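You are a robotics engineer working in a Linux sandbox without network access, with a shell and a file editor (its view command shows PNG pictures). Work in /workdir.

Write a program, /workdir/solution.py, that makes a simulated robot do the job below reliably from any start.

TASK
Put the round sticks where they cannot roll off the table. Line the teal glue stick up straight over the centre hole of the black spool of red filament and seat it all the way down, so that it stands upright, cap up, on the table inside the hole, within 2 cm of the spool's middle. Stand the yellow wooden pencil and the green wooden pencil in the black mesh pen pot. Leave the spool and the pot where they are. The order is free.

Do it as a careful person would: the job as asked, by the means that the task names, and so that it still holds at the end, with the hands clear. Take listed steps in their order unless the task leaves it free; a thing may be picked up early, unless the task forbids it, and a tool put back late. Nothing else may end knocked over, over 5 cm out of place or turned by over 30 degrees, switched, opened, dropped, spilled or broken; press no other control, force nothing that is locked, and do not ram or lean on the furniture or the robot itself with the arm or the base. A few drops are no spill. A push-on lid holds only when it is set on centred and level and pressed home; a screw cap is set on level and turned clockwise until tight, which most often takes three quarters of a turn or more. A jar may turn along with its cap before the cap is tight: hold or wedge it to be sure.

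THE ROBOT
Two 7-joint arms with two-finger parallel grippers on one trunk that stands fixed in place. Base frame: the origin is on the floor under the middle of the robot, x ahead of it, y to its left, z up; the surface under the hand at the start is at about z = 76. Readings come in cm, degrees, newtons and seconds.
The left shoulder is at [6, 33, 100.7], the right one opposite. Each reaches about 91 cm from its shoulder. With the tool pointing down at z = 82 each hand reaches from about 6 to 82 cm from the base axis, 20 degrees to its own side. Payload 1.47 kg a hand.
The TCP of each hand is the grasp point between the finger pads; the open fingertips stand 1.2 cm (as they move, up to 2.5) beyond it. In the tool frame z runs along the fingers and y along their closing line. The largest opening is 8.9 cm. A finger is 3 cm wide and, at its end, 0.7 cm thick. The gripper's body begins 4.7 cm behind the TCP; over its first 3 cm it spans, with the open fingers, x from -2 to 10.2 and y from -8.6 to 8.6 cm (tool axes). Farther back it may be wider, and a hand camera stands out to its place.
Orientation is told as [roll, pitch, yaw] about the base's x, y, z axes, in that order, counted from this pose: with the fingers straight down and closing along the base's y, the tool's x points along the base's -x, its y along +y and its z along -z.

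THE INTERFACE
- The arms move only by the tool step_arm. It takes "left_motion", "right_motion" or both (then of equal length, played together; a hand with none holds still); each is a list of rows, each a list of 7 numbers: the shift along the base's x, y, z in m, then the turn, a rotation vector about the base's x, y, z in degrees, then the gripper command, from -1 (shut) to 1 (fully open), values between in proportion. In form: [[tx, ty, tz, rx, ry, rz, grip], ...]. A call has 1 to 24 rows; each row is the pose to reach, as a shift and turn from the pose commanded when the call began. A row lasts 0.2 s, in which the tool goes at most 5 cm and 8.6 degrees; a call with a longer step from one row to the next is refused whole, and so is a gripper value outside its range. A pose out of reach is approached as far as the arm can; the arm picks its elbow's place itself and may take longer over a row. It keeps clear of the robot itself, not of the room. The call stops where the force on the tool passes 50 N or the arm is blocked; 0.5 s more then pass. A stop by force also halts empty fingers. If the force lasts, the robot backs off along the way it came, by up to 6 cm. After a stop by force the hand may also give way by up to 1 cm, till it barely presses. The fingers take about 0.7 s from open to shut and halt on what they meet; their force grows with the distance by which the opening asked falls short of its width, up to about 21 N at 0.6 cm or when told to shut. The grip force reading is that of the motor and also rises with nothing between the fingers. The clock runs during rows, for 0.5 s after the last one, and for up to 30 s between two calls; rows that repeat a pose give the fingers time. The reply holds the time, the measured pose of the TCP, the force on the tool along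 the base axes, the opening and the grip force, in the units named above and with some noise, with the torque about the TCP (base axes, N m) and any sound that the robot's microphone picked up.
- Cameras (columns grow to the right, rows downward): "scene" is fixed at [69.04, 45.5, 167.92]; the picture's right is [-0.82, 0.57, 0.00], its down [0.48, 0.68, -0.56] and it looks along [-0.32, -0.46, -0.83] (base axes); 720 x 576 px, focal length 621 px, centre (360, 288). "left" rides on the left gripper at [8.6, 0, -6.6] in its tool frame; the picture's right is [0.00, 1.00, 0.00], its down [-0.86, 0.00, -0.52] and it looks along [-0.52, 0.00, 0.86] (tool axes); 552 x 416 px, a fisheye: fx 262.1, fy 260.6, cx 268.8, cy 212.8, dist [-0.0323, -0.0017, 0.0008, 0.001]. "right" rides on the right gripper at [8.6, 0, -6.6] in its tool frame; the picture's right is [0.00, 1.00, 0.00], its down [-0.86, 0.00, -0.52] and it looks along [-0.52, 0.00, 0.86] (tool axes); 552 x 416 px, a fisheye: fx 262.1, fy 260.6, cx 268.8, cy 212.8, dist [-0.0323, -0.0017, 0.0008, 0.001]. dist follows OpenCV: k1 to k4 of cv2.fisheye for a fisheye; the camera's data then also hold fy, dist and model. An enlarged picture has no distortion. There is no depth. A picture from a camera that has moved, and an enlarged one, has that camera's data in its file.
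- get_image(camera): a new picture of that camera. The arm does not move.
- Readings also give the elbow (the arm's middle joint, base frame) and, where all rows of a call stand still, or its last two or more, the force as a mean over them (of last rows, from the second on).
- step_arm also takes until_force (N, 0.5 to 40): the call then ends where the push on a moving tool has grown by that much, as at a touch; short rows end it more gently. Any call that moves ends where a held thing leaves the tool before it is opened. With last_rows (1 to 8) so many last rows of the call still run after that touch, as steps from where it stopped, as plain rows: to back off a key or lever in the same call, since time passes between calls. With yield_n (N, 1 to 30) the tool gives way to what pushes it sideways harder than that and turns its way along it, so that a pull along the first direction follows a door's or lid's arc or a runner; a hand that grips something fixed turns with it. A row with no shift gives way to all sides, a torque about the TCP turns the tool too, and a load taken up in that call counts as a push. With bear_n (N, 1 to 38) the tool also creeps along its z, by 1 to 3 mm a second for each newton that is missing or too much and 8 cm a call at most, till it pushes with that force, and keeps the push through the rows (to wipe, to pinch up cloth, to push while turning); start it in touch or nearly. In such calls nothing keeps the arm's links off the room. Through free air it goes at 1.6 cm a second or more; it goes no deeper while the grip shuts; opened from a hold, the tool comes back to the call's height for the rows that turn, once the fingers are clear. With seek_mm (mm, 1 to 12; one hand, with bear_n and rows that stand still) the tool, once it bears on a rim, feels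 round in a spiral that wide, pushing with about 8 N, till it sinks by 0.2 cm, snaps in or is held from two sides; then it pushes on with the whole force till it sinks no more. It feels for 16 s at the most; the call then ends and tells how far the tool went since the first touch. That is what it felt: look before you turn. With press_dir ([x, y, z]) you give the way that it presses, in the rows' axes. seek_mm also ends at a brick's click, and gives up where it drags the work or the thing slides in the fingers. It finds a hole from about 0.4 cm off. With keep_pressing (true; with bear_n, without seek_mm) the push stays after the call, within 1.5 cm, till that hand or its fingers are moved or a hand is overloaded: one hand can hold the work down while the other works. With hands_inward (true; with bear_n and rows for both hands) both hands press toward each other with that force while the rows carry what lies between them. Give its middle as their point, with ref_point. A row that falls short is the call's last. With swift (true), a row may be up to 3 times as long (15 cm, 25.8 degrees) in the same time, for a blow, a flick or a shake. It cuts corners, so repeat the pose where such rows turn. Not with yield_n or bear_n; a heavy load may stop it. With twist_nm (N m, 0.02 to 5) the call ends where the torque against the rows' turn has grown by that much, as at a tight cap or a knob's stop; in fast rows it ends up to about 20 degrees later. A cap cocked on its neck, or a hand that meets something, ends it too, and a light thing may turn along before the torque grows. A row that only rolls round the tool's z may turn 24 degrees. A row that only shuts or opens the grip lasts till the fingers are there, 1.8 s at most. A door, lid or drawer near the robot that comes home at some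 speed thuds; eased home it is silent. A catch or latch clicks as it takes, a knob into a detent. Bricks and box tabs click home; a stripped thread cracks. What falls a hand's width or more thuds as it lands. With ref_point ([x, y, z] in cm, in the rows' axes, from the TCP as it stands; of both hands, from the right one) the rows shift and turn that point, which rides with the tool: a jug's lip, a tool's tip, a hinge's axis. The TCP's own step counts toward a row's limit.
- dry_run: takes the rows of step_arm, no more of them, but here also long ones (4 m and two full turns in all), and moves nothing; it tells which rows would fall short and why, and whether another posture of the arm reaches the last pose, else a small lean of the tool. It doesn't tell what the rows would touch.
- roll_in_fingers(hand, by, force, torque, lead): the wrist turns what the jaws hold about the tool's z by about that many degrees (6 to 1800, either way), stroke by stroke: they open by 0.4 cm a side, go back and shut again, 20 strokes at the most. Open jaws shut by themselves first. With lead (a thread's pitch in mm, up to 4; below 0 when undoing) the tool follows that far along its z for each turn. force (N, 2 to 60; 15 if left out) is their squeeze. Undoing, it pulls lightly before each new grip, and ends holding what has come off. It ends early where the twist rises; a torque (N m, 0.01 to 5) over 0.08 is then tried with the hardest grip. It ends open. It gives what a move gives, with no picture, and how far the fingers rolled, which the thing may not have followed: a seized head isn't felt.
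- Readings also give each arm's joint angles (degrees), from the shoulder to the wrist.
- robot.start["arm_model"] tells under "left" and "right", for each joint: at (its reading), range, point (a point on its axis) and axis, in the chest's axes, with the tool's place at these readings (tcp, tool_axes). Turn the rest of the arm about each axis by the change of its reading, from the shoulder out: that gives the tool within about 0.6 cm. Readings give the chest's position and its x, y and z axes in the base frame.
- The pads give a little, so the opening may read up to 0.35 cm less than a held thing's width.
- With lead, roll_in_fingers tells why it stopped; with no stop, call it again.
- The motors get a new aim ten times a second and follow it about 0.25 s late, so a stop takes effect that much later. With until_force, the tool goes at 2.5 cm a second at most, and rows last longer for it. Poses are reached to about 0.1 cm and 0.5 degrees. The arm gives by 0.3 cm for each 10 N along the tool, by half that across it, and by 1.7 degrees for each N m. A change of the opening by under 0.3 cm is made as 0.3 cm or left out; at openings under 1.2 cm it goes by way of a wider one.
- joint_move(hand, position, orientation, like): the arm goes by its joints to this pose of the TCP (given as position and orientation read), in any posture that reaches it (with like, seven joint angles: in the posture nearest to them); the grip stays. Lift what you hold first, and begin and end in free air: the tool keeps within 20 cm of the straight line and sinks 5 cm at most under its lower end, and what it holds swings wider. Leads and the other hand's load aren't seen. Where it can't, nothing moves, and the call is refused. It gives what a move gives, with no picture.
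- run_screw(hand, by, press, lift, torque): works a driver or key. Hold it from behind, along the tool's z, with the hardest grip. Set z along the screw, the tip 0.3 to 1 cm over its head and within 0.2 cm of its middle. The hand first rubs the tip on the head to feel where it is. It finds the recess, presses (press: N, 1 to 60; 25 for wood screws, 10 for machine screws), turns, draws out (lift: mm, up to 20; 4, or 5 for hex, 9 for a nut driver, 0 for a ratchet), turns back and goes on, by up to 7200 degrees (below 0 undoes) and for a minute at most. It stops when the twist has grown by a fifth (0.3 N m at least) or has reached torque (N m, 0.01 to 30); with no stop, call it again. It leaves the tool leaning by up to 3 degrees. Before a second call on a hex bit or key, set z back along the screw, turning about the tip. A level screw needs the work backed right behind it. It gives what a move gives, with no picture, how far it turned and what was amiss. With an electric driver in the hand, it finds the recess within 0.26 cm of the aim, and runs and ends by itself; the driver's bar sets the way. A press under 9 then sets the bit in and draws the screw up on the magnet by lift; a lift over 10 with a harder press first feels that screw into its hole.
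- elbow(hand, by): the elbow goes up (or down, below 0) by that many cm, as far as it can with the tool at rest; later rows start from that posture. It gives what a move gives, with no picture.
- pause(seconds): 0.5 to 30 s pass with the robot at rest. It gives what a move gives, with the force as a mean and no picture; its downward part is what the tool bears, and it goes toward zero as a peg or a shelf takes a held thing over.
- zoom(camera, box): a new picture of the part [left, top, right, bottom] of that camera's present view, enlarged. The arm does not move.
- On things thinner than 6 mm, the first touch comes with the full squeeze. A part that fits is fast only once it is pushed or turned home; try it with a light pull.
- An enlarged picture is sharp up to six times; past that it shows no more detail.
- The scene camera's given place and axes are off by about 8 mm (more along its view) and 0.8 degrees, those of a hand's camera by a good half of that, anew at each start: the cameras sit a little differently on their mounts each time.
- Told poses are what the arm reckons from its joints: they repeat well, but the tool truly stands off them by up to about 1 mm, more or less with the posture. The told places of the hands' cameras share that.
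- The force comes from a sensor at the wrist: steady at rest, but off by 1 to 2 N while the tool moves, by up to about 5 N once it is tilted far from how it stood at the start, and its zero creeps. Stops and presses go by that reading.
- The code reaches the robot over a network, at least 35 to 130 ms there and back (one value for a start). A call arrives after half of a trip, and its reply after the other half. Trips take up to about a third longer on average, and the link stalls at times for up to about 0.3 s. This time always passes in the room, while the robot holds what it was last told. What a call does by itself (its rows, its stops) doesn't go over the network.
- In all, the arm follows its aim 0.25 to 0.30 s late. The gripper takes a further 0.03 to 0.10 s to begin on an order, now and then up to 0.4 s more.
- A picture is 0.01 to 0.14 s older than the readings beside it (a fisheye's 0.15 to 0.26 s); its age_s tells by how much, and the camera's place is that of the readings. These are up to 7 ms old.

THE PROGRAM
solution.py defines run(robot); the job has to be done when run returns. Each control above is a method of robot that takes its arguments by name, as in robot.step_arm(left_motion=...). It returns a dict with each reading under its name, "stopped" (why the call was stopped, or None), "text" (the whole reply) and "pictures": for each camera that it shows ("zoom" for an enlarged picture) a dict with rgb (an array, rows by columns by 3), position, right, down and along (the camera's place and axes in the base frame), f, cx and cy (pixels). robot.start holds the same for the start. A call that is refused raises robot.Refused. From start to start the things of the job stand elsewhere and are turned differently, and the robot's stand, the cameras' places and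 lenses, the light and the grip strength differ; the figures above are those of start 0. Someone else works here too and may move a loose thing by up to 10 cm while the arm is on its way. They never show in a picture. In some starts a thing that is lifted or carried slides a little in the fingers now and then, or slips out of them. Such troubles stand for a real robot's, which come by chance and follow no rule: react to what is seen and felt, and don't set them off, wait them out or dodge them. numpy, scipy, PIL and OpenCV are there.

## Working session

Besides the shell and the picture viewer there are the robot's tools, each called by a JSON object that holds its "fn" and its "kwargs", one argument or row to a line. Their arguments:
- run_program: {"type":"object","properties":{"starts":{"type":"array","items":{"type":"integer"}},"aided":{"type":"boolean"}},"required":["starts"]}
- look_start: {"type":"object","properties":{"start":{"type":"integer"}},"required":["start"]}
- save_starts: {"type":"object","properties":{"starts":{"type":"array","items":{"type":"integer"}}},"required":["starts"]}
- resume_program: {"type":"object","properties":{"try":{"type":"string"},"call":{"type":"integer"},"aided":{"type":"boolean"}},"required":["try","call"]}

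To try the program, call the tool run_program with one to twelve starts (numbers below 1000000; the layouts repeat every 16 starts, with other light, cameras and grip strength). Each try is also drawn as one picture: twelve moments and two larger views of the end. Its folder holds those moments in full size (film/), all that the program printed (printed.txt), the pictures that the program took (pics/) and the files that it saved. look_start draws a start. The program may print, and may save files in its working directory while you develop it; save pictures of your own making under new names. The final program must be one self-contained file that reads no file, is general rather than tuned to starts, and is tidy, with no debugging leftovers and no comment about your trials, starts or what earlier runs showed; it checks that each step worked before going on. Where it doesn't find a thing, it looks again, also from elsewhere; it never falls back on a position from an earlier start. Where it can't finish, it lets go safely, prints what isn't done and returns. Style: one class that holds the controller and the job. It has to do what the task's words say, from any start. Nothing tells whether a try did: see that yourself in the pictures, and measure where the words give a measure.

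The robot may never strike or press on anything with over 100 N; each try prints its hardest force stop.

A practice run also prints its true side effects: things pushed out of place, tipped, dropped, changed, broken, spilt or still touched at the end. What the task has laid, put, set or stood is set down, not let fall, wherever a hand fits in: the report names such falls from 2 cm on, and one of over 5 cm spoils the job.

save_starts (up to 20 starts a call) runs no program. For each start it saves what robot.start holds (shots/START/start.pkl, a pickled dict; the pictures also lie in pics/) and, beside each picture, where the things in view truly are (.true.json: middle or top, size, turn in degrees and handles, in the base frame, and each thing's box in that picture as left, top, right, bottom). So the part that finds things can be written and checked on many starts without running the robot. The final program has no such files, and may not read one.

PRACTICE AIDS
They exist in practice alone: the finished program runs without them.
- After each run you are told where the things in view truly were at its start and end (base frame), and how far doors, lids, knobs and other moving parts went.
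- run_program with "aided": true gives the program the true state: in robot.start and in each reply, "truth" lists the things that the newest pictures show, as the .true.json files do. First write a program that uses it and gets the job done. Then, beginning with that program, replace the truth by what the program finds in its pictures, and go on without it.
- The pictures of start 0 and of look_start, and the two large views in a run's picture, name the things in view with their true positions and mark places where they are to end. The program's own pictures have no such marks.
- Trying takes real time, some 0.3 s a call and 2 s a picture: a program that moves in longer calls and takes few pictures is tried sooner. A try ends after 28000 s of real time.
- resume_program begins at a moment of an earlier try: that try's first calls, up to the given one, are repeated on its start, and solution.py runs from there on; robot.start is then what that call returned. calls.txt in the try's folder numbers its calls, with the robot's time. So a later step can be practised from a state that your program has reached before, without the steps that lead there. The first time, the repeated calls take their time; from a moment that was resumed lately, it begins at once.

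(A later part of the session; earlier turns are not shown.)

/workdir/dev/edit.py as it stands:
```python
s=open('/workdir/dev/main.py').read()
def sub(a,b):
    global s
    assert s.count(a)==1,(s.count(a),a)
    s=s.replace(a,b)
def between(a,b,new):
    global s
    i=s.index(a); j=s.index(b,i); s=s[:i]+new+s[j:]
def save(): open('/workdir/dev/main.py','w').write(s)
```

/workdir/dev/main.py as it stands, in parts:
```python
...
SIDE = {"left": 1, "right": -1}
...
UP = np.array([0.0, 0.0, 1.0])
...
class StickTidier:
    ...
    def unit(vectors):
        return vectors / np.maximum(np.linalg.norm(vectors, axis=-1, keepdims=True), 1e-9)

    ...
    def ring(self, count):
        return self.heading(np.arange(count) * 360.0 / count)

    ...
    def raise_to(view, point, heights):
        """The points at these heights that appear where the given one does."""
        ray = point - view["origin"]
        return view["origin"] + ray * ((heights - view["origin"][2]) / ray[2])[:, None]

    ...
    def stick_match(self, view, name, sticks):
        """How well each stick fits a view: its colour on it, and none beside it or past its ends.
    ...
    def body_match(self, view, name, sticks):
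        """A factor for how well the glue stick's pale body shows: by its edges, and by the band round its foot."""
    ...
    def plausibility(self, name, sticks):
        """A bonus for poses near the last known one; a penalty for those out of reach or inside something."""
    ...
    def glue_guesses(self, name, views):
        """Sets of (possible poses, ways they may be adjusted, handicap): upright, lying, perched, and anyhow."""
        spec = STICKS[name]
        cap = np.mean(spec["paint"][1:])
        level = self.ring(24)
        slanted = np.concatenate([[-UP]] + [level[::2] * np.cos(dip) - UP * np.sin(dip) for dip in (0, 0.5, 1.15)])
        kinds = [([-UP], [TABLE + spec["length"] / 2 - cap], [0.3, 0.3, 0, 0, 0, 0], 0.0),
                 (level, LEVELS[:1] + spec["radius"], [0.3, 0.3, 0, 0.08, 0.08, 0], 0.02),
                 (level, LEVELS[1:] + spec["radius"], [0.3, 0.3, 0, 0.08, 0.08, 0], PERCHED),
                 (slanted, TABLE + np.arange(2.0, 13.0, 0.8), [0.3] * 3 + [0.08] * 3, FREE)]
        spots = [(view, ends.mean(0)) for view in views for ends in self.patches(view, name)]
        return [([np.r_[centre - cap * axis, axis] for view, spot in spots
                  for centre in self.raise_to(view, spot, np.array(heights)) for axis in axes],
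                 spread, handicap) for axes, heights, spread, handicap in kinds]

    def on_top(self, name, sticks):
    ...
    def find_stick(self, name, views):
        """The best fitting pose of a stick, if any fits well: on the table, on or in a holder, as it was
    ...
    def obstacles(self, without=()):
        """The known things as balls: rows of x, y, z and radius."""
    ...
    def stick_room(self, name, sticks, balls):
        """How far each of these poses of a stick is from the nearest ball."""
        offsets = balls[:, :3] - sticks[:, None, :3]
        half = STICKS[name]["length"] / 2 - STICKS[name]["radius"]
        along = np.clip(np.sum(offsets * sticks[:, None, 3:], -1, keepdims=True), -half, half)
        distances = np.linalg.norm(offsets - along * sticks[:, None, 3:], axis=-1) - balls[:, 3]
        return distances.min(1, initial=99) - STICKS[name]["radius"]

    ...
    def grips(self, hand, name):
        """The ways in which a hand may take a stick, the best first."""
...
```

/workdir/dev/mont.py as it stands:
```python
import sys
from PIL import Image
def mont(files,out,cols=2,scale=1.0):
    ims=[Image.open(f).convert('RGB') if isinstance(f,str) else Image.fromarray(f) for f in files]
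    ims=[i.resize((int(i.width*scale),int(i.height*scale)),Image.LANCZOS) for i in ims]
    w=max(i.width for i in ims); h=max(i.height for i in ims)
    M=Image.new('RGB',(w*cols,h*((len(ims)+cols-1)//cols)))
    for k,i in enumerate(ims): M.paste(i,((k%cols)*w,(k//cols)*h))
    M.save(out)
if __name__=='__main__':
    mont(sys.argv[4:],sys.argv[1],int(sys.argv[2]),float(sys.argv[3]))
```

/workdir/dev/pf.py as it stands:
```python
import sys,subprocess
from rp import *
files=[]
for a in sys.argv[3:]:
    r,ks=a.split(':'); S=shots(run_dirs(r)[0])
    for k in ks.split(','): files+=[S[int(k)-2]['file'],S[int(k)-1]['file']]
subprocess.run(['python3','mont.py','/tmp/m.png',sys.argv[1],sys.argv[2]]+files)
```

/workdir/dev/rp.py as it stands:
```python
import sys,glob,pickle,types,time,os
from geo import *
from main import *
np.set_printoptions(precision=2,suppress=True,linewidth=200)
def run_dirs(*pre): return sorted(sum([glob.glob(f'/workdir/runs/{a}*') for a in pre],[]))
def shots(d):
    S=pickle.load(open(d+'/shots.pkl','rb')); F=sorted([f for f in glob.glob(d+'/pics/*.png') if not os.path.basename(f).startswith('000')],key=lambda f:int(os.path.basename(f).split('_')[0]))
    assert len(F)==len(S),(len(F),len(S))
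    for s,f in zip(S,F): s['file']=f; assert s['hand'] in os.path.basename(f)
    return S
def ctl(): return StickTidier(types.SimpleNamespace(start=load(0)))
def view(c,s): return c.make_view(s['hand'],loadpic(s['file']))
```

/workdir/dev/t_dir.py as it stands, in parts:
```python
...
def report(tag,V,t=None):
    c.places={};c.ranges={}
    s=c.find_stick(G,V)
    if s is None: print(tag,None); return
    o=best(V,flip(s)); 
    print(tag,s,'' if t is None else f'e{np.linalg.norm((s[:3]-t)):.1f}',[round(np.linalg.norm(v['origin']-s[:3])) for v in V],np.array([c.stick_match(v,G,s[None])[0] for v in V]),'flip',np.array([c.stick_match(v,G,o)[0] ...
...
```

```bash
cd /workdir/dev; cat > e_tmp.py <<'E'
from edit import *
sub('''        level = self.ring(24)
        slanted = np.concatenate([[-UP]] + [level[::2] * np.cos(dip) - UP * np.sin(dip) for dip in (0, 0.5, 1.15)])
''','''        level = self.ring(36)
        slanted = np.concatenate([[-UP]] + [level[::3] * np.cos(dip) - UP * np.sin(dip) for dip in (0, 0.5, 1.15)])
''')
sub('''        return [([np.r_[centre - cap * axis, axis] for view, spot in spots
                  for centre in self.raise_to(view, spot, np.array(heights)) for axis in axes],
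                 spread, handicap) for axes, heights, spread, handicap in kinds]
''','''        return [([np.r_[centre + (shift - cap) * axis, axis] for view, spot in spots
                  for centre in self.raise_to(view, spot, np.array(heights)) for axis in axes
                  for shift in (np.arange(-1.2, 2.5, 0.6) if axes is level else [0])],
                 spread, handicap) for axes, heights, spread, handicap in kinds]
''')
save()
E
python3 e_tmp.py; sed -i 's/    s=c.find_stick(G,V)/    c.observe(HOLDERS,V); s=c.find_stick(G,V)/' t_dir.py; time python3 t_dir.py
```

```text
028 [49.13 35.31 80.85  0.    0.   -1.  ]  [45, 79] [0.9  0.93] flip [0.75 0.56]
037 [49.1  35.19 80.85  0.    0.   -1.  ]  [24, 79] [0.99 0.88] flip [0.66 0.55]
044 [49.11 35.22 80.85  0.    0.   -1.  ]  [15, 79] [1.03 0.85] flip [0.71 0.64]
060 [55.59 30.89 77.22 -0.72 -0.7   0.  ]  [51, 79] [0.98 0.62] flip [0.72 0.56]
067 [55.84 31.11 77.22 -0.73 -0.69  0.  ]  [18, 80] [1.26 0.62] flip [0.71 0.52]
071 [55.87 31.05 77.22 -0.72 -0.7   0.  ]  [13, 80] [1.37 0.7 ] flip [0.73 0.55]
074 [55.9  31.17 77.22 -0.71 -0.7   0.  ]  [10, 80] [1.3  0.76] flip [0.74 0.63]
078 [55.91 31.2  77.22 -0.71 -0.71  0.  ]  [9, 80] [1.33 0.76] flip [0.73 0.58]
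175 [56.36 31.73 77.22 -0.76 -0.65  0.  ]  [52, 80] [0.98 0.64] flip [0.73 0.55]
184 [56.52 31.84 77.22 -0.74 -0.67  0.  ]  [26, 81] [1.37 0.69] flip [0.85 0.45]
188 [56.56 31.95 77.22 -0.75 -0.66  0.  ]  [20, 81] [1.4  0.73] flip [0.84 0.46]
191 [56.55 31.97 77.22 -0.75 -0.66  0.  ]  [16, 81] [0.9 0.7] flip [0.84 0.46]
09_start12 10 [48.01 37.84 77.22 -0.03  1.    0.  ] e0.2 [47, 83] [1.13 0.91] flip [0.72 0.7 ]
09_start12 12 [48.11 37.93 77.22 -0.    1.    0.  ] e0.2 [21, 83] [1.19 0.89] flip [0.7  0.74]
09_start12 14 [48.09 38.03 77.22 -0.    1.    0.  ] e0.2 [17, 83] [1.1  0.88] flip [0.73 0.73]
09_start12 16 [48.08 37.95 77.22 -0.01  1.    0.  ] e0.2 [15, 83] [0.97 0.9 ] flip [0.71 0.58]
09_start13 10 [47.55 51.17 77.22 -0.34 -0.94  0.  ] e0.5 [50, 95] [0.95 0.52] flip [0.55 0.22]
09_start13 12 [47.62 51.03 77.22 -0.36 -0.93  0.  ] e0.4 [41, 95] [0.93 0.48] flip [0.55 0.21]
09_start13 14 [47.49 51.13 77.22 -0.35 -0.94  0.  ] e0.4 [21, 95] [0.98 0.55] flip [0.65 0.19]
09_start13 16 [47.51 51.09 77.22 -0.34 -0.94  0.  ] e0.4 [21, 95] [1.   0.53] flip [0.64 0.19]
09_start13 18 [47.53 51.08 77.22 -0.37 -0.93  0.  ] e0.4 [16, 95] [0.99 0.51] flip [0.63 0.17]
09_start13 20 [47.61 51.17 77.22 -0.36 -0.93  0.  ] e0.5 [14, 95] [0.92 0.47] flip [0.66 0.19]
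09_start14 10 [51.27 19.88 77.22  0.04  1.    0.  ] e0.3 [51, 70] [0.99 0.94] flip [0.69 0.69]
09_start14 12 [51.37 19.87 77.22  0.04  1.    0.  ] e0.2 [22, 70] [0.94 0.92] flip [0.66 0.71]
09_start14 14 [51.43 19.81 77.22  0.04  1.    0.  ] e0.2 [18, 70] [0.96 0.9 ] flip [0.68 0.81]
09_start14 16 [51.43 19.86 77.22  0.02  1.    0.  ] e0.2 [16, 70] [0.9  0.87] flip [0.68 0.7 ]
018_start2 18 [53.62 32.74 81.62 -0.74  0.67  0.  ] e0.1 [21, 78] [1.09 0.93] flip [0.75 0.89]
018_start2 28 [53.84 32.63 81.62 -0.71  0.7   0.  ] e0.2 [32, 78] [1.21 0.86] flip [0.77 0.88]
018_start2 38 [53.82 32.92 81.62 -0.68  0.73  0.  ] e0.2 [48, 36] [0.89 0.3 ] flip [0.42 0.32]
018_start2 48 [53.64 32.65 81.62 -0.75  0.66  0.  ] e0.2 [48, 57] [0.95 0.  ] flip [0.53 0.  ]
018_start2 58 [53.77 32.72 81.62 -0.73  0.68  0.  ] e0.1 [48, 37] [0.92 1.  ] flip [0.47 0.82]
018_start2 68 [53.7  32.68 81.62 -0.74  0.67  0.  ] e0.1 [46, 78] [0.95 0.65] flip [0.57 0.67]
018_start2 78 [53.7  32.75 81.62 -0.73  0.68  0.  ] e0.1 [46, 78] [0.96 0.66] flip [0.55 0.72]
018_start2 88 [53.65 32.66 81.62 -0.75  0.66  0.  ] e0.2 [46, 78] [0.97 0.68] flip [0.6 0.7]
018_start2 98 [53.69 32.69 81.62 -0.74  0.68  0.  ] e0.1 [46, 78] [0.95 0.67] flip [0.56 0.72]
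19_start10 8 [48.51 26.1  77.22  0.27  0.96  0.  ] e0.3 [48, 74] [1.   0.81] flip [0.82 0.68]
19_start10 10 [48.52 26.34 77.22  0.29  0.96  0.  ] e0.1 [22, 74] [0.96 0.74] flip [0.68 0.6 ]
19_start10 12 [48.6  26.26 77.22  0.26  0.97  0.  ] e0.2 [18, 74] [0.96 0.84] flip [0.74 0.7 ]
19_start10 14 [48.6  26.4  77.22  0.29  0.96  0.  ] e0.1 [16, 74] [0.88 0.55] flip [0.7  0.56]
real	1m18.096s
user	1m8.144s
sys	0m13.440s
```

```bash
cd /workdir/dev; time python3 t_obs.py 023 020 2>&1 | tail -30; cat t_fp.py
```

```text
glu IN n47 m0.20 x0.95; glu out n52 m0.20 x12.49; glu unseen n17 m0.00 x0.00; gre IN n33 m0.28 x0.60; gre out n185 m0.10 x12.24; gre unseen n37 m0.00 x0.00; pot out n150 m0.29 x0.87; pot unseen n28 m0.00 x0.00; spo out n79 m0.20 x0.42; spo unseen n22 m0.00 x0.00; yel IN n24 m0.26 x0.65; yel out n128 m0.07 x5.41; yel unseen n2 m0.00 x0.00
20_start19 56 glue stick out 12.485415305860396 29 [0.78 0.  ] [69.9 17.5 77.2 -0.9 -0.5  0. ] [10.9  5.  -3.6]
20_start21 62 glue stick out 1.6554661280482916 21 [0.85 0.77] [54.9  5.4 82.4  0.5  0.8 -0.4] [0.5 0.1 1.6]
20_start21 66 yellow pencil out 5.405011198133166 55 [0.9  0.69] [56.7 -0.8 82.2 -0.6  0.4  0.7] [-1.3 -5.1  1.4]
20_start24 46 green pencil out 11.61782142775748 30 [-0.    0.79] [ 61.  -15.1  76.4   0.5  -0.9   0. ] [-0.6 -9.1 -7.2]
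20_start24 48 green pencil out 12.23564245354078 29 [0.   0.45] [ 59.4 -15.8  76.4   0.3  -1.   -0. ] [-1.9 -9.7 -7.2]
23_start30 28 glue stick IN 0.9492232808906589 35 [0.67 0.71] [73.3 12.4 80.9  0.   0.  -1. ] [-0.8 -0.5  0.1]
from rp import *
import multiprocessing as mp
def one(d):
    S=shots(d); c=ctl(); out=[]
    S=[s for s in S if s['mount'].any()]
    for k in range(0,len(S)-2,4):
        a,b=S[k],S[k+1]; assert a['hand']=='left'
        for s in (a,b): c.mount_error[s['hand']]=s['mount']
        V=[view(c,s) for s in (a,b)]; nxt=S[k+2]['places']
        for n in STICKS:
            if a['load'] and a['load']['name']==n: continue
            c.places={m:p for m,p in nxt.items() if m!=n}
            W=[]
            for v,s in zip(V,(a,b)):
                col=STICKS[n]['paint'][0]; m=np.zeros(v[col].shape,np.uint8)
                for t in s['truth']+a['truth']+b['truth']:
                    if t['name']==('pencil' if 'pencil' in n else 'glue stick'):
                        p=np.array(t['centre']); ball=p+np.random.default_rng(0).normal(size=(200,3))@np.eye(3)
                        u=c.unit(ball-p)*(9.5 if 'pencil' in n else 5.5)
                        if t['foot_top_z'][1]<77.5: u=np.outer([-9.5,9.5,-9.5,9.5],c.heading(t['yaw']))+np.outer([-1.5,-1.5,1.5,1.5],c.heading(t['yaw']+90))
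                        px=c.project(v,p+u).astype(np.int32); cv2.fillConvexPoly(m,cv2.convexHull(px),1)
                for P in (a['places'],nxt):
                    if n in P:
                        px=c.project(v,c.spine(n,P[n],12)).astype(np.int32); cv2.polylines(m,[px],False,1,int(900/np.linalg.norm(P[n][:3]-v['origin'])))
                W.append({**v,col:v[col]*(1-cv2.dilate(m,np.ones((7,7))))})
            p=c.find_stick(n,W)
            if p is not None:
                ms=[c.stick_match(v,n,p[None])[0] for v in W]
                if max(ms)>0.25: out.append((max(ms),d[-10:],k,n[:3],np.round(p,1),np.round(ms,2),os.path.basename(a['file'])))
    return out
if __name__=='__main__':
    with mp.Pool(2) as P: R=sum(P.map(one,run_dirs(*sys.argv[1:])),[])
    R.sort(key=lambda r:-r[0]); print(len(R),'over .3:',sum(r[0]>.3 for r in R),'over .4:',sum(r[0]>.4 for r in R))
    for r in R[:28]: print(*r[1:])
real	4m23.404s
user	8m21.874s
sys	0m2.324s
```

```bash
cd /workdir/dev; mkdir -p /tmp/old && cp main_v5.py /tmp/old/main.py && cp rp.py geo.py t_obs.py /tmp/old/ && (cd /tmp/old; python3 t_obs.py 020 | tail); grep -n "^\[\(5[0-9]\|6[0-6]\) " ../runs/020_start19/log.txt | cut -c1-260; grep "^\[\(5[0-9]\) " ../runs/020_start24/log.txt | cut -c1-300
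```

```text
glu IN n23 m0.21 x0.87; glu out n17 m0.21 x1.66; glu unseen n3 m0.00 x0.00; gre IN n10 m0.23 x0.51; gre out n72 m0.10 x13.18; gre unseen n11 m0.00 x0.00; pot out n57 m0.29 x0.82; pot unseen n11 m0.00 x0.00; spo out n30 m0.21 x0.42; spo unseen n8 m0.00 x0.00; yel IN n9 m0.46 x0.72; yel out n53 m0.07 x0.31; yel unseen n1 m0.00 x0.00
20_start21 62 glue stick out 1.6554661280482916 21 [0.84 0.77] [54.9  5.4 82.4  0.5  0.8 -0.4] [0.5 0.1 1.6]
20_start24 46 green pencil out 11.61782142775748 30 [-0.    0.79] [ 61.  -15.1  76.4   0.5  -0.9   0. ] [-0.6 -9.1 -7.2]
20_start24 48 green pencil out 13.175344017830296 30 [0.   0.52] [ 59.9 -17.1  76.4   0.3  -0.9  -0. ] [ -1.4 -10.9  -7.2]
44:[50 189]   obs spo= .59/.35 | pot= .44/.47 | glu= .68/.50 | yel= .90/.58 | gre= .31/.59
45:[50 196] GRIP yellow pencil left [ 46.3  18.5  78.5   0.    0.  196. ] hold 3.8 gap 3.0 cost 3.1
46:[52 209]   obs spo[59. 12.7] r23 .52/.29 e[0.13 0.28] | pot= .16/.25 | glu[59. 12.8 80.9 -1. ] r19 .00/.67 e[0.04 0.34 0.05] dz9.7/9.7 IN | yel[41.7 17.4 76.4 0. ] r25 .87/.43 e[a-0.56 l0.15 z-0.02 y-0.4] | gre= .25/.33
47:[54 214]   obs yel[41.7 17.4 76.4 0. ] r20 .94/.45 e[a-0.60 l0.18 z-0.02 y-0.2]
48:[56 217]   obs yel[41.6 17.3 76.4 0. ] r18 .94/.40 e[a-0.73 l0.15 z-0.02 y0.0]
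49:[56 220]  touch z78.48 goal 77.87 F [-0.1, 0.3, 0.6] J [16, 11, 3, 138, -1, 31, 36]
50:[56 221]  shut 0.76
51:[56 226] TEST drop yellow pencil [ 64.6  12.1  84.7   0.2   6.9 198.5]
52:[56 230]  shut 0.0
53:[56 245] TROUBLE yellow pencil forced slip
54:[58 248]   obs spo= .44/.37 | pot= .42/.50 | glu= .52/.77 | yel[60.1 10.7 81. 0. ] r55 .56/.72 e[a0.85 l-0.22 z0.22 y-0.1] MOVED6.1 | gre= .28/.55
55:[58 257]   dry left hand would fall short: row 11 (row 11: the arm would meet the robot's body; short by 3.0 cm and 0.0 degrees; another posture of the arm reaches the last pose)
56:[58 257]   dry left hand would fall short: row 10 (row 10: the arm would meet the robot's body; short by 4.5 cm and 0.0 degrees; another posture of the arm reaches the last pose)
57:[58 257] GRIP yellow pencil left [55.6  9.1 82.9  0.   0.  19.9] hold 3.8 gap 3.0 cost 7.1
58:[60 262]   obs spo[58.8 12.4] r29 .56/.26 e[-0.14 -0.03] | pot= .08/.32 | glu= .64/.62 | yel[60.2 10.5 81. 0. ] r25 .94/.54 e[a0.83 l-0.01 z0.22 y-0.2] | gre= .00/.34
59:[62 267]   obs yel[60.2 10.6 81. 0. ] r20 .95/.57 e[a0.84 l-0.05 z0.22 y-0.4]
60:[64 270]   obs yel[60.4 10.6 81. 0. ] r18 .96/.52 e[a0.62 l0.03 z0.22 y-0.4]
61:[64 274]  touch z82.88 goal 82.32 F [0.5, -0.1, 0.1] J [39, 26, -14, 107, 8, 48, -140]
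62:[64 275]  shut 0.76
63:[66 276]   obs spo[58.8 12.3] r24 .57/.30 e[-0.13 -0.06] | pot= .00/.28 | glu[58.7 12.8 80.9 -1. ] r21 .59/.72 e[-0.31 0.33 0.05] dz9.7/9.7 IN | gre= .01/.36
64:[66 276]  held [-4.78  1.97] slant 88.4 was [-4.78  1.89] 89.4 z90 e[a-0.76 l0.04 z0.14 y-0.3] 
65:[66 276]  seat (array([ 46.4, -21.7,  89.9,   0. ,  73.4, 147.5]), 3.6)
[50 210]   obs spo= .61/.32 | pot= .22/.48 | glu= .53/.73 | yel= .84/.78 | gre= .72/.72
[50 218] GRIP yellow pencil right [  49.7    8.    78.5    0.     0.  -162.1] hold 3.8 gap 3.0 cost 3.1
[52 228]   obs spo= .59/.08 | pot[59.5 -5.5] r27 .00/.66 e[0.12 0.13] | glu[61.2 21.4 80.9 -1. ] r20 .84/.32 e[-0.15 -0.05 0.05] dz9.7/9.7 IN | yel[45.3 6.6 76.4 0. ] r25 .85/.87 e[a-0.54 l-0.05 z-0.02 y0.2] | gre[61.2 -4.8 83.7 -0.8] r21 .00/.66 e[0.26 0.06 0.13] dz14.7/14.6 IN
[54 233]   obs yel[45.2 6.5 76.4 0. ] r20 .87/.88 e[a-0.67 l-0.06 z-0.02 y0.8]
[56 236]   obs yel[45.1 6.5 76.4 0. ] r18 .65/.92 e[a-0.78 l-0.05 z-0.02 y0.6]
[56 239]  touch z78.48 goal 77.87 F [-0.1, 0.6, 0.4] J [32, 38, 13, 95, -11, 48, 32]
[56 240]  shut 0.73
[56 241]   dry right hand would fall short: row 2, 3 (row 2: the arm is stretched; short by 12.1 cm and 16.0 degrees; no clear posture reaches the last pose from here)
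[56 241]   dry right hand would fall short: row 2, 3 (row 2: the arm is stretched; short by 4.6 cm and 7.0 degrees; no clear posture reaches the last pose from here; it does with the to
[56 241]   dry right hand would fall short: row 2, 3 (row 2: the arm is stretched; short by 9.3 cm and 9.0 degrees; no clear posture reaches the last pose from here)
[56 241]   dry right hand would fall short: row 2, 3 (row 2: the arm is stretched; short by 6.7 cm and 5.0 degrees; no clear posture reaches the last pose from here; it does with the to
[56 241]   dry right hand would fall short: row 2, 3 (row 2: the arm is stretched; short by 9.0 cm and 3.0 degrees; no clear posture reaches the last pose from here)
[56 241]   dry right hand would fall short: row 2, 3 (row 2: the arm is stretched; short by 10.9 cm and 14.0 degrees; no clear posture reaches the last pose from here)
[56 241]   dry right hand would fall short: row 2, 3 (row 2: the arm is stretched; short by 7.1 cm and 6.0 degrees; no clear posture reaches the last pose from here; it does with the to
[56 241]   dry right hand would fall short: row 2, 3 (row 2: the arm is stretched; short by 14.7 cm and 14.0 degrees; no clear posture reaches the last pose from here)
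[56 241]   dry right hand would fall short: row 2, 3 (row 2: the arm is stretched; short by 12.2 cm and 11.0 degrees; no clear posture reaches the last pose from here)
[56 241]   dry right hand would fall short: row 2, 3 (row 2: the arm is stretched; short by 8.3 cm and 12.0 degrees; no clear posture reaches the last pose from here; it does with the t
[58 243]   obs spo= .59/.09 | pot[59.5 -5.5] r28 .09/.67 e[0.1 0.14] | glu[61.2 21.4 80.9 -1. ] r22 .93/.53 e[-0.09 -0.09 0.05] dz9.7/9.7 IN | gre[61.1 -4.8 83.7 -0.8] r22 .00/.81 e[0.23 0.09 0.14] dz14.7/14.6 IN
[58 243]  held [-4.78  2.1 ] slant 90.3 was [-4.88  2.09] 90.3 z92 e[a0.60 l-0.05 z-0.02 y-0.3] 
[58 243]  seat (array([  58.9,   -4.2,   89.9,    0. ,   75.3, -152.8]), 2.0)
```

```bash
cd /workdir/dev; python3 pf.py 4 0.7 020_start19:64 020_start24:54,56 020_start21:74
```

```text
(no output)
```

View /tmp/m.png

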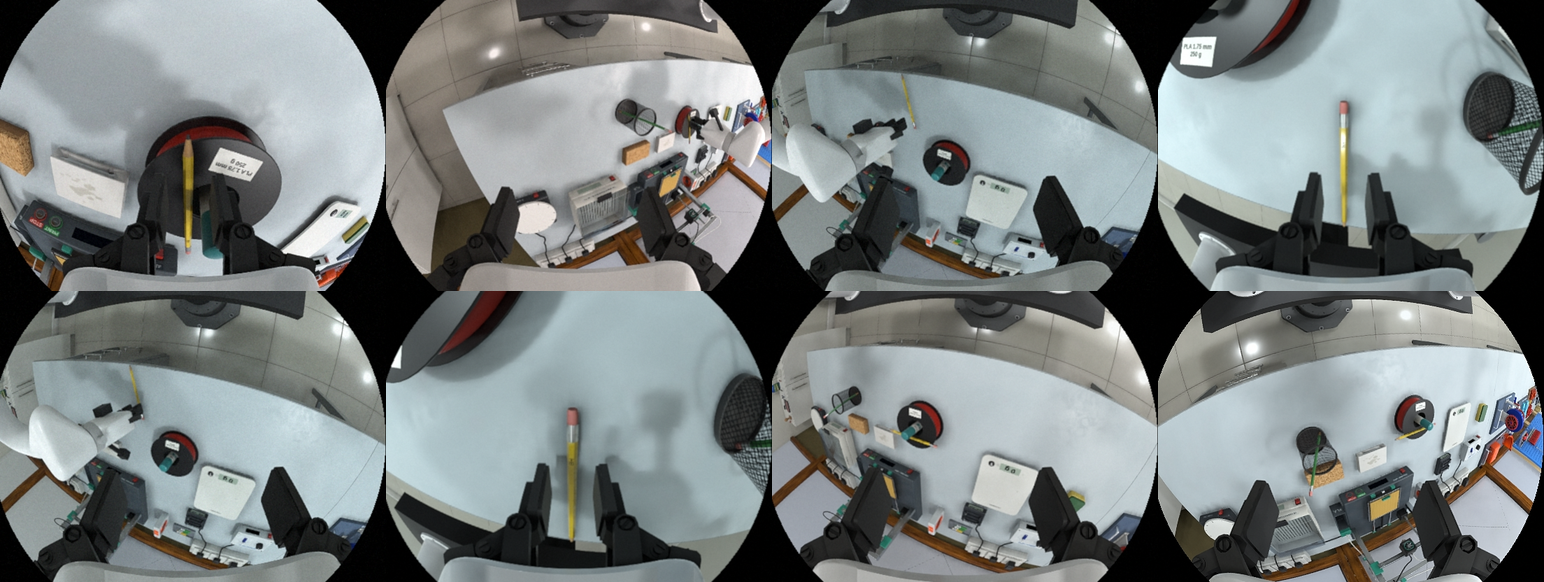

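```bash
cd /workdir/dev; cat > v_tmp.py <<'E'
from rp import *
c=ctl(); G='glue stick'
S=shots(run_dirs('020_start19')[0]); a,b=S[62],S[63]
for s in (a,b): c.mount_error[s['hand']]=s['mount']
V=[view(c,s) for s in (a,b)]; c.places=dict(a['places']); c.ranges=dict(a['ranges'])
for st in (c.places[G],np.r_[69.9,17.5,77.2,c.unit(np.array([-.9,-.5,0]))]):
    print(st,[(c.stick_match(v,G,st[None])[0].round(2),c.body_match(v,G,st[None])[0].round(2)) for v in V],c.plausibility(G,st[None]))
for i in range(3): 
    s=c.find_stick(G,V); print(s,s is not None and [(c.stick_match(v,G,s[None])[0].round(2),c.body_match(v,G,s[None])[0].round(2)) for v in V])
S=shots(run_dirs('020_start21')[0]); a,b=S[72],S[73]; G='yellow pencil'
for s in (a,b): c.mount_error[s['hand']]=s['mount']
V=[view(c,s) for s in (a,b)]; c.places=dict(a['places']); c.ranges=dict(a['ranges']); print(c.places[G],[t for t in a['truth'] if t['name']=='pencil'])
for i in range(4): 
    s=c.find_stick(G,V); print(s,[c.stick_match(v,G,s[None])[0].round(2) for v in V])
E
python3 v_tmp.py
```

```text
[59.04 12.84 80.85  0.    0.   -1.  ] [(np.float32(0.15), np.float32(0.83)), (np.float32(0.0), np.float32(0.97))] [0.15]
[69.9  17.5  77.2  -0.87 -0.49  0.  ] [(np.float32(0.66), np.float32(0.91)), (np.float32(0.0), np.float32(0.94))] [0.]
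[70.32 17.78 77.22 -0.88 -0.47  0.  ] [(np.float32(0.86), np.float32(1.01)), (np.float32(0.0), np.float32(0.94))]
[61.73 14.15 81.62 -0.94 -0.35  0.  ] [(np.float32(0.87), np.float32(1.01)), (np.float32(0.0), np.float32(0.97))]
[70.27 17.77 77.22 -0.88 -0.47  0.  ] [(np.float32(0.85), np.float32(1.01)), (np.float32(0.0), np.float32(0.94))]
[58.46  4.2  86.   -0.    0.99 -0.13] [{'name': 'pencil', 'centre': [58.0, 4.3, 80.8], 'size': [17.2, 0.8, 0.8], 'yaw': -90.0, 'tilt': 69, 'foot_top_z': [80.2, 81.3]}, {'name': 'pencil', 'centre': [53.2, -28.8, 83.5], 'size': [17.2, 0.8, 0.8], 'yaw': 129.0, 'tilt': 101, 'foot_top_z': [76.2, 90.8]}]
[56.75 -0.76 82.21 -0.58  0.4   0.71] [np.float32(0.9), np.float32(0.69)]
[56.76 -0.77 82.2  -0.59  0.4   0.71] [np.float32(0.9), np.float32(0.69)]
[56.76 -0.77 82.2  -0.59  0.4   0.71] [np.float32(0.9), np.float32(0.69)]
[56.71 -0.75 82.25 -0.59  0.4   0.71] [np.float32(0.9), np.float32(0.69)]
```

```bash
cd /workdir/dev; cat > v_tmp.py <<'E'
from rp import *
G='glue stick'
for r,st in (('024_start1',[71.58,21.9,77.22,-.39,.92,0]),('024_start5',[60.74,-3.85,77.22,.99,.17,0]),('024_start6',[70.23,-1.1,77.22,1,-.04,0]),('024_start7',[69.8,27.23,77.22,1,.01,0])):
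    c=ctl(); S=shots(run_dirs(r)[0]); c.places=dict(S[-1]['places']); c.places[G]=np.array(st)
    print(r,c.places['spool'],c.places['pot'],'room',c.stick_room(G,np.array([st]),c.obstacles([G])))
    for h in SIDE:
        g=c.grips(h,G); print(' ',h,len(g),[(x['pose'][4:].round(),x['hold'],x['gap'],round(x['cost'],1)) for x in g[:3]])
E
python3 v_tmp.py; grep " dry" ../runs/024_start1/log.txt | head -8 | cut -c1-200;  grep " dry" ../runs/024_start7/log.txt | head -5 | cut -c1-200
```

```text
024_start1 [62.08 15.12 76.  ] [36.52 -6.55 76.  ] room [3.23]
  left 6 [(array([-20., 113.]), 2.9, 4.0, np.float64(12.2)), (array([-20., 113.]), 2.9, 4.0, np.float64(12.2)), (array([-20., 113.]), 2.0, 4.0, np.float64(13.4))]
  right 6 [(array([ -20., -247.]), 2.9, 4.0, np.float64(18.2)), (array([ -20., -247.]), 2.0, 4.0, np.float64(18.9)), (array([ 45., -67.]), 2.9, 4.0, np.float64(21.0))]
024_start5 [54.23  5.37 76.  ] [ 51.78 -27.54  76.  ] room [2.11]
  left 0 []
  right 0 []
024_start6 [64.38  8.39 76.  ] [ 60.81 -20.43  76.  ] room [1.54]
  left 0 []
  right 0 []
024_start7 [64.05 18.81 76.  ] [44.37  0.08 76.  ] room [0.62]
  left 0 []
  right 0 []
[24 88]   dry left hand would fall short: row 3, 4, 5 (row 3: the arm is stretched; short by 1.6 cm and 4.0 degrees; no clear posture reaches the last pose from here; it does with the 
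[24 88]   dry left hand would fall short: row 6, 7, 8 (row 6: the arm is stretched; short by 3.8 cm and 36.0 degrees; no clear posture reaches the last pose from here; it does with the
[24 93]   dry right hand would fall short: row 5, 6, 7, 8 (row 5: the arm is stretched; short by 12.0 cm and 45.0 degrees; no clear posture reaches the last pose from here)
[24 93]   dry right hand would fall short: row 3, 4, 5 (row 3: the arm is stretched; short by 14.1 cm and 15.0 degrees; no clear posture reaches the last pose from here)
[24 95]   dry left hand would fall short: row 3, 4, 5 (row 3: the arm is stretched; short by 1.7 cm and 4.0 degrees; no clear posture reaches the last pose from here; it does with the 
[24 95]   dry left hand would fall short: row 6, 7, 8 (row 6: the arm is stretched; short by 3.8 cm and 36.0 degrees; no clear posture reaches the last pose from here; it does with the
[24 98]   dry right hand would fall short: row 5, 6, 7, 8 (row 5: the arm is stretched; short by 12.0 cm and 45.0 degrees; no clear posture reaches the last pose from here)
[24 98]   dry right hand would fall short: row 3, 4, 5 (row 3: the arm is stretched; short by 14.2 cm and 15.0 degrees; no clear posture reaches the last pose from here)
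```

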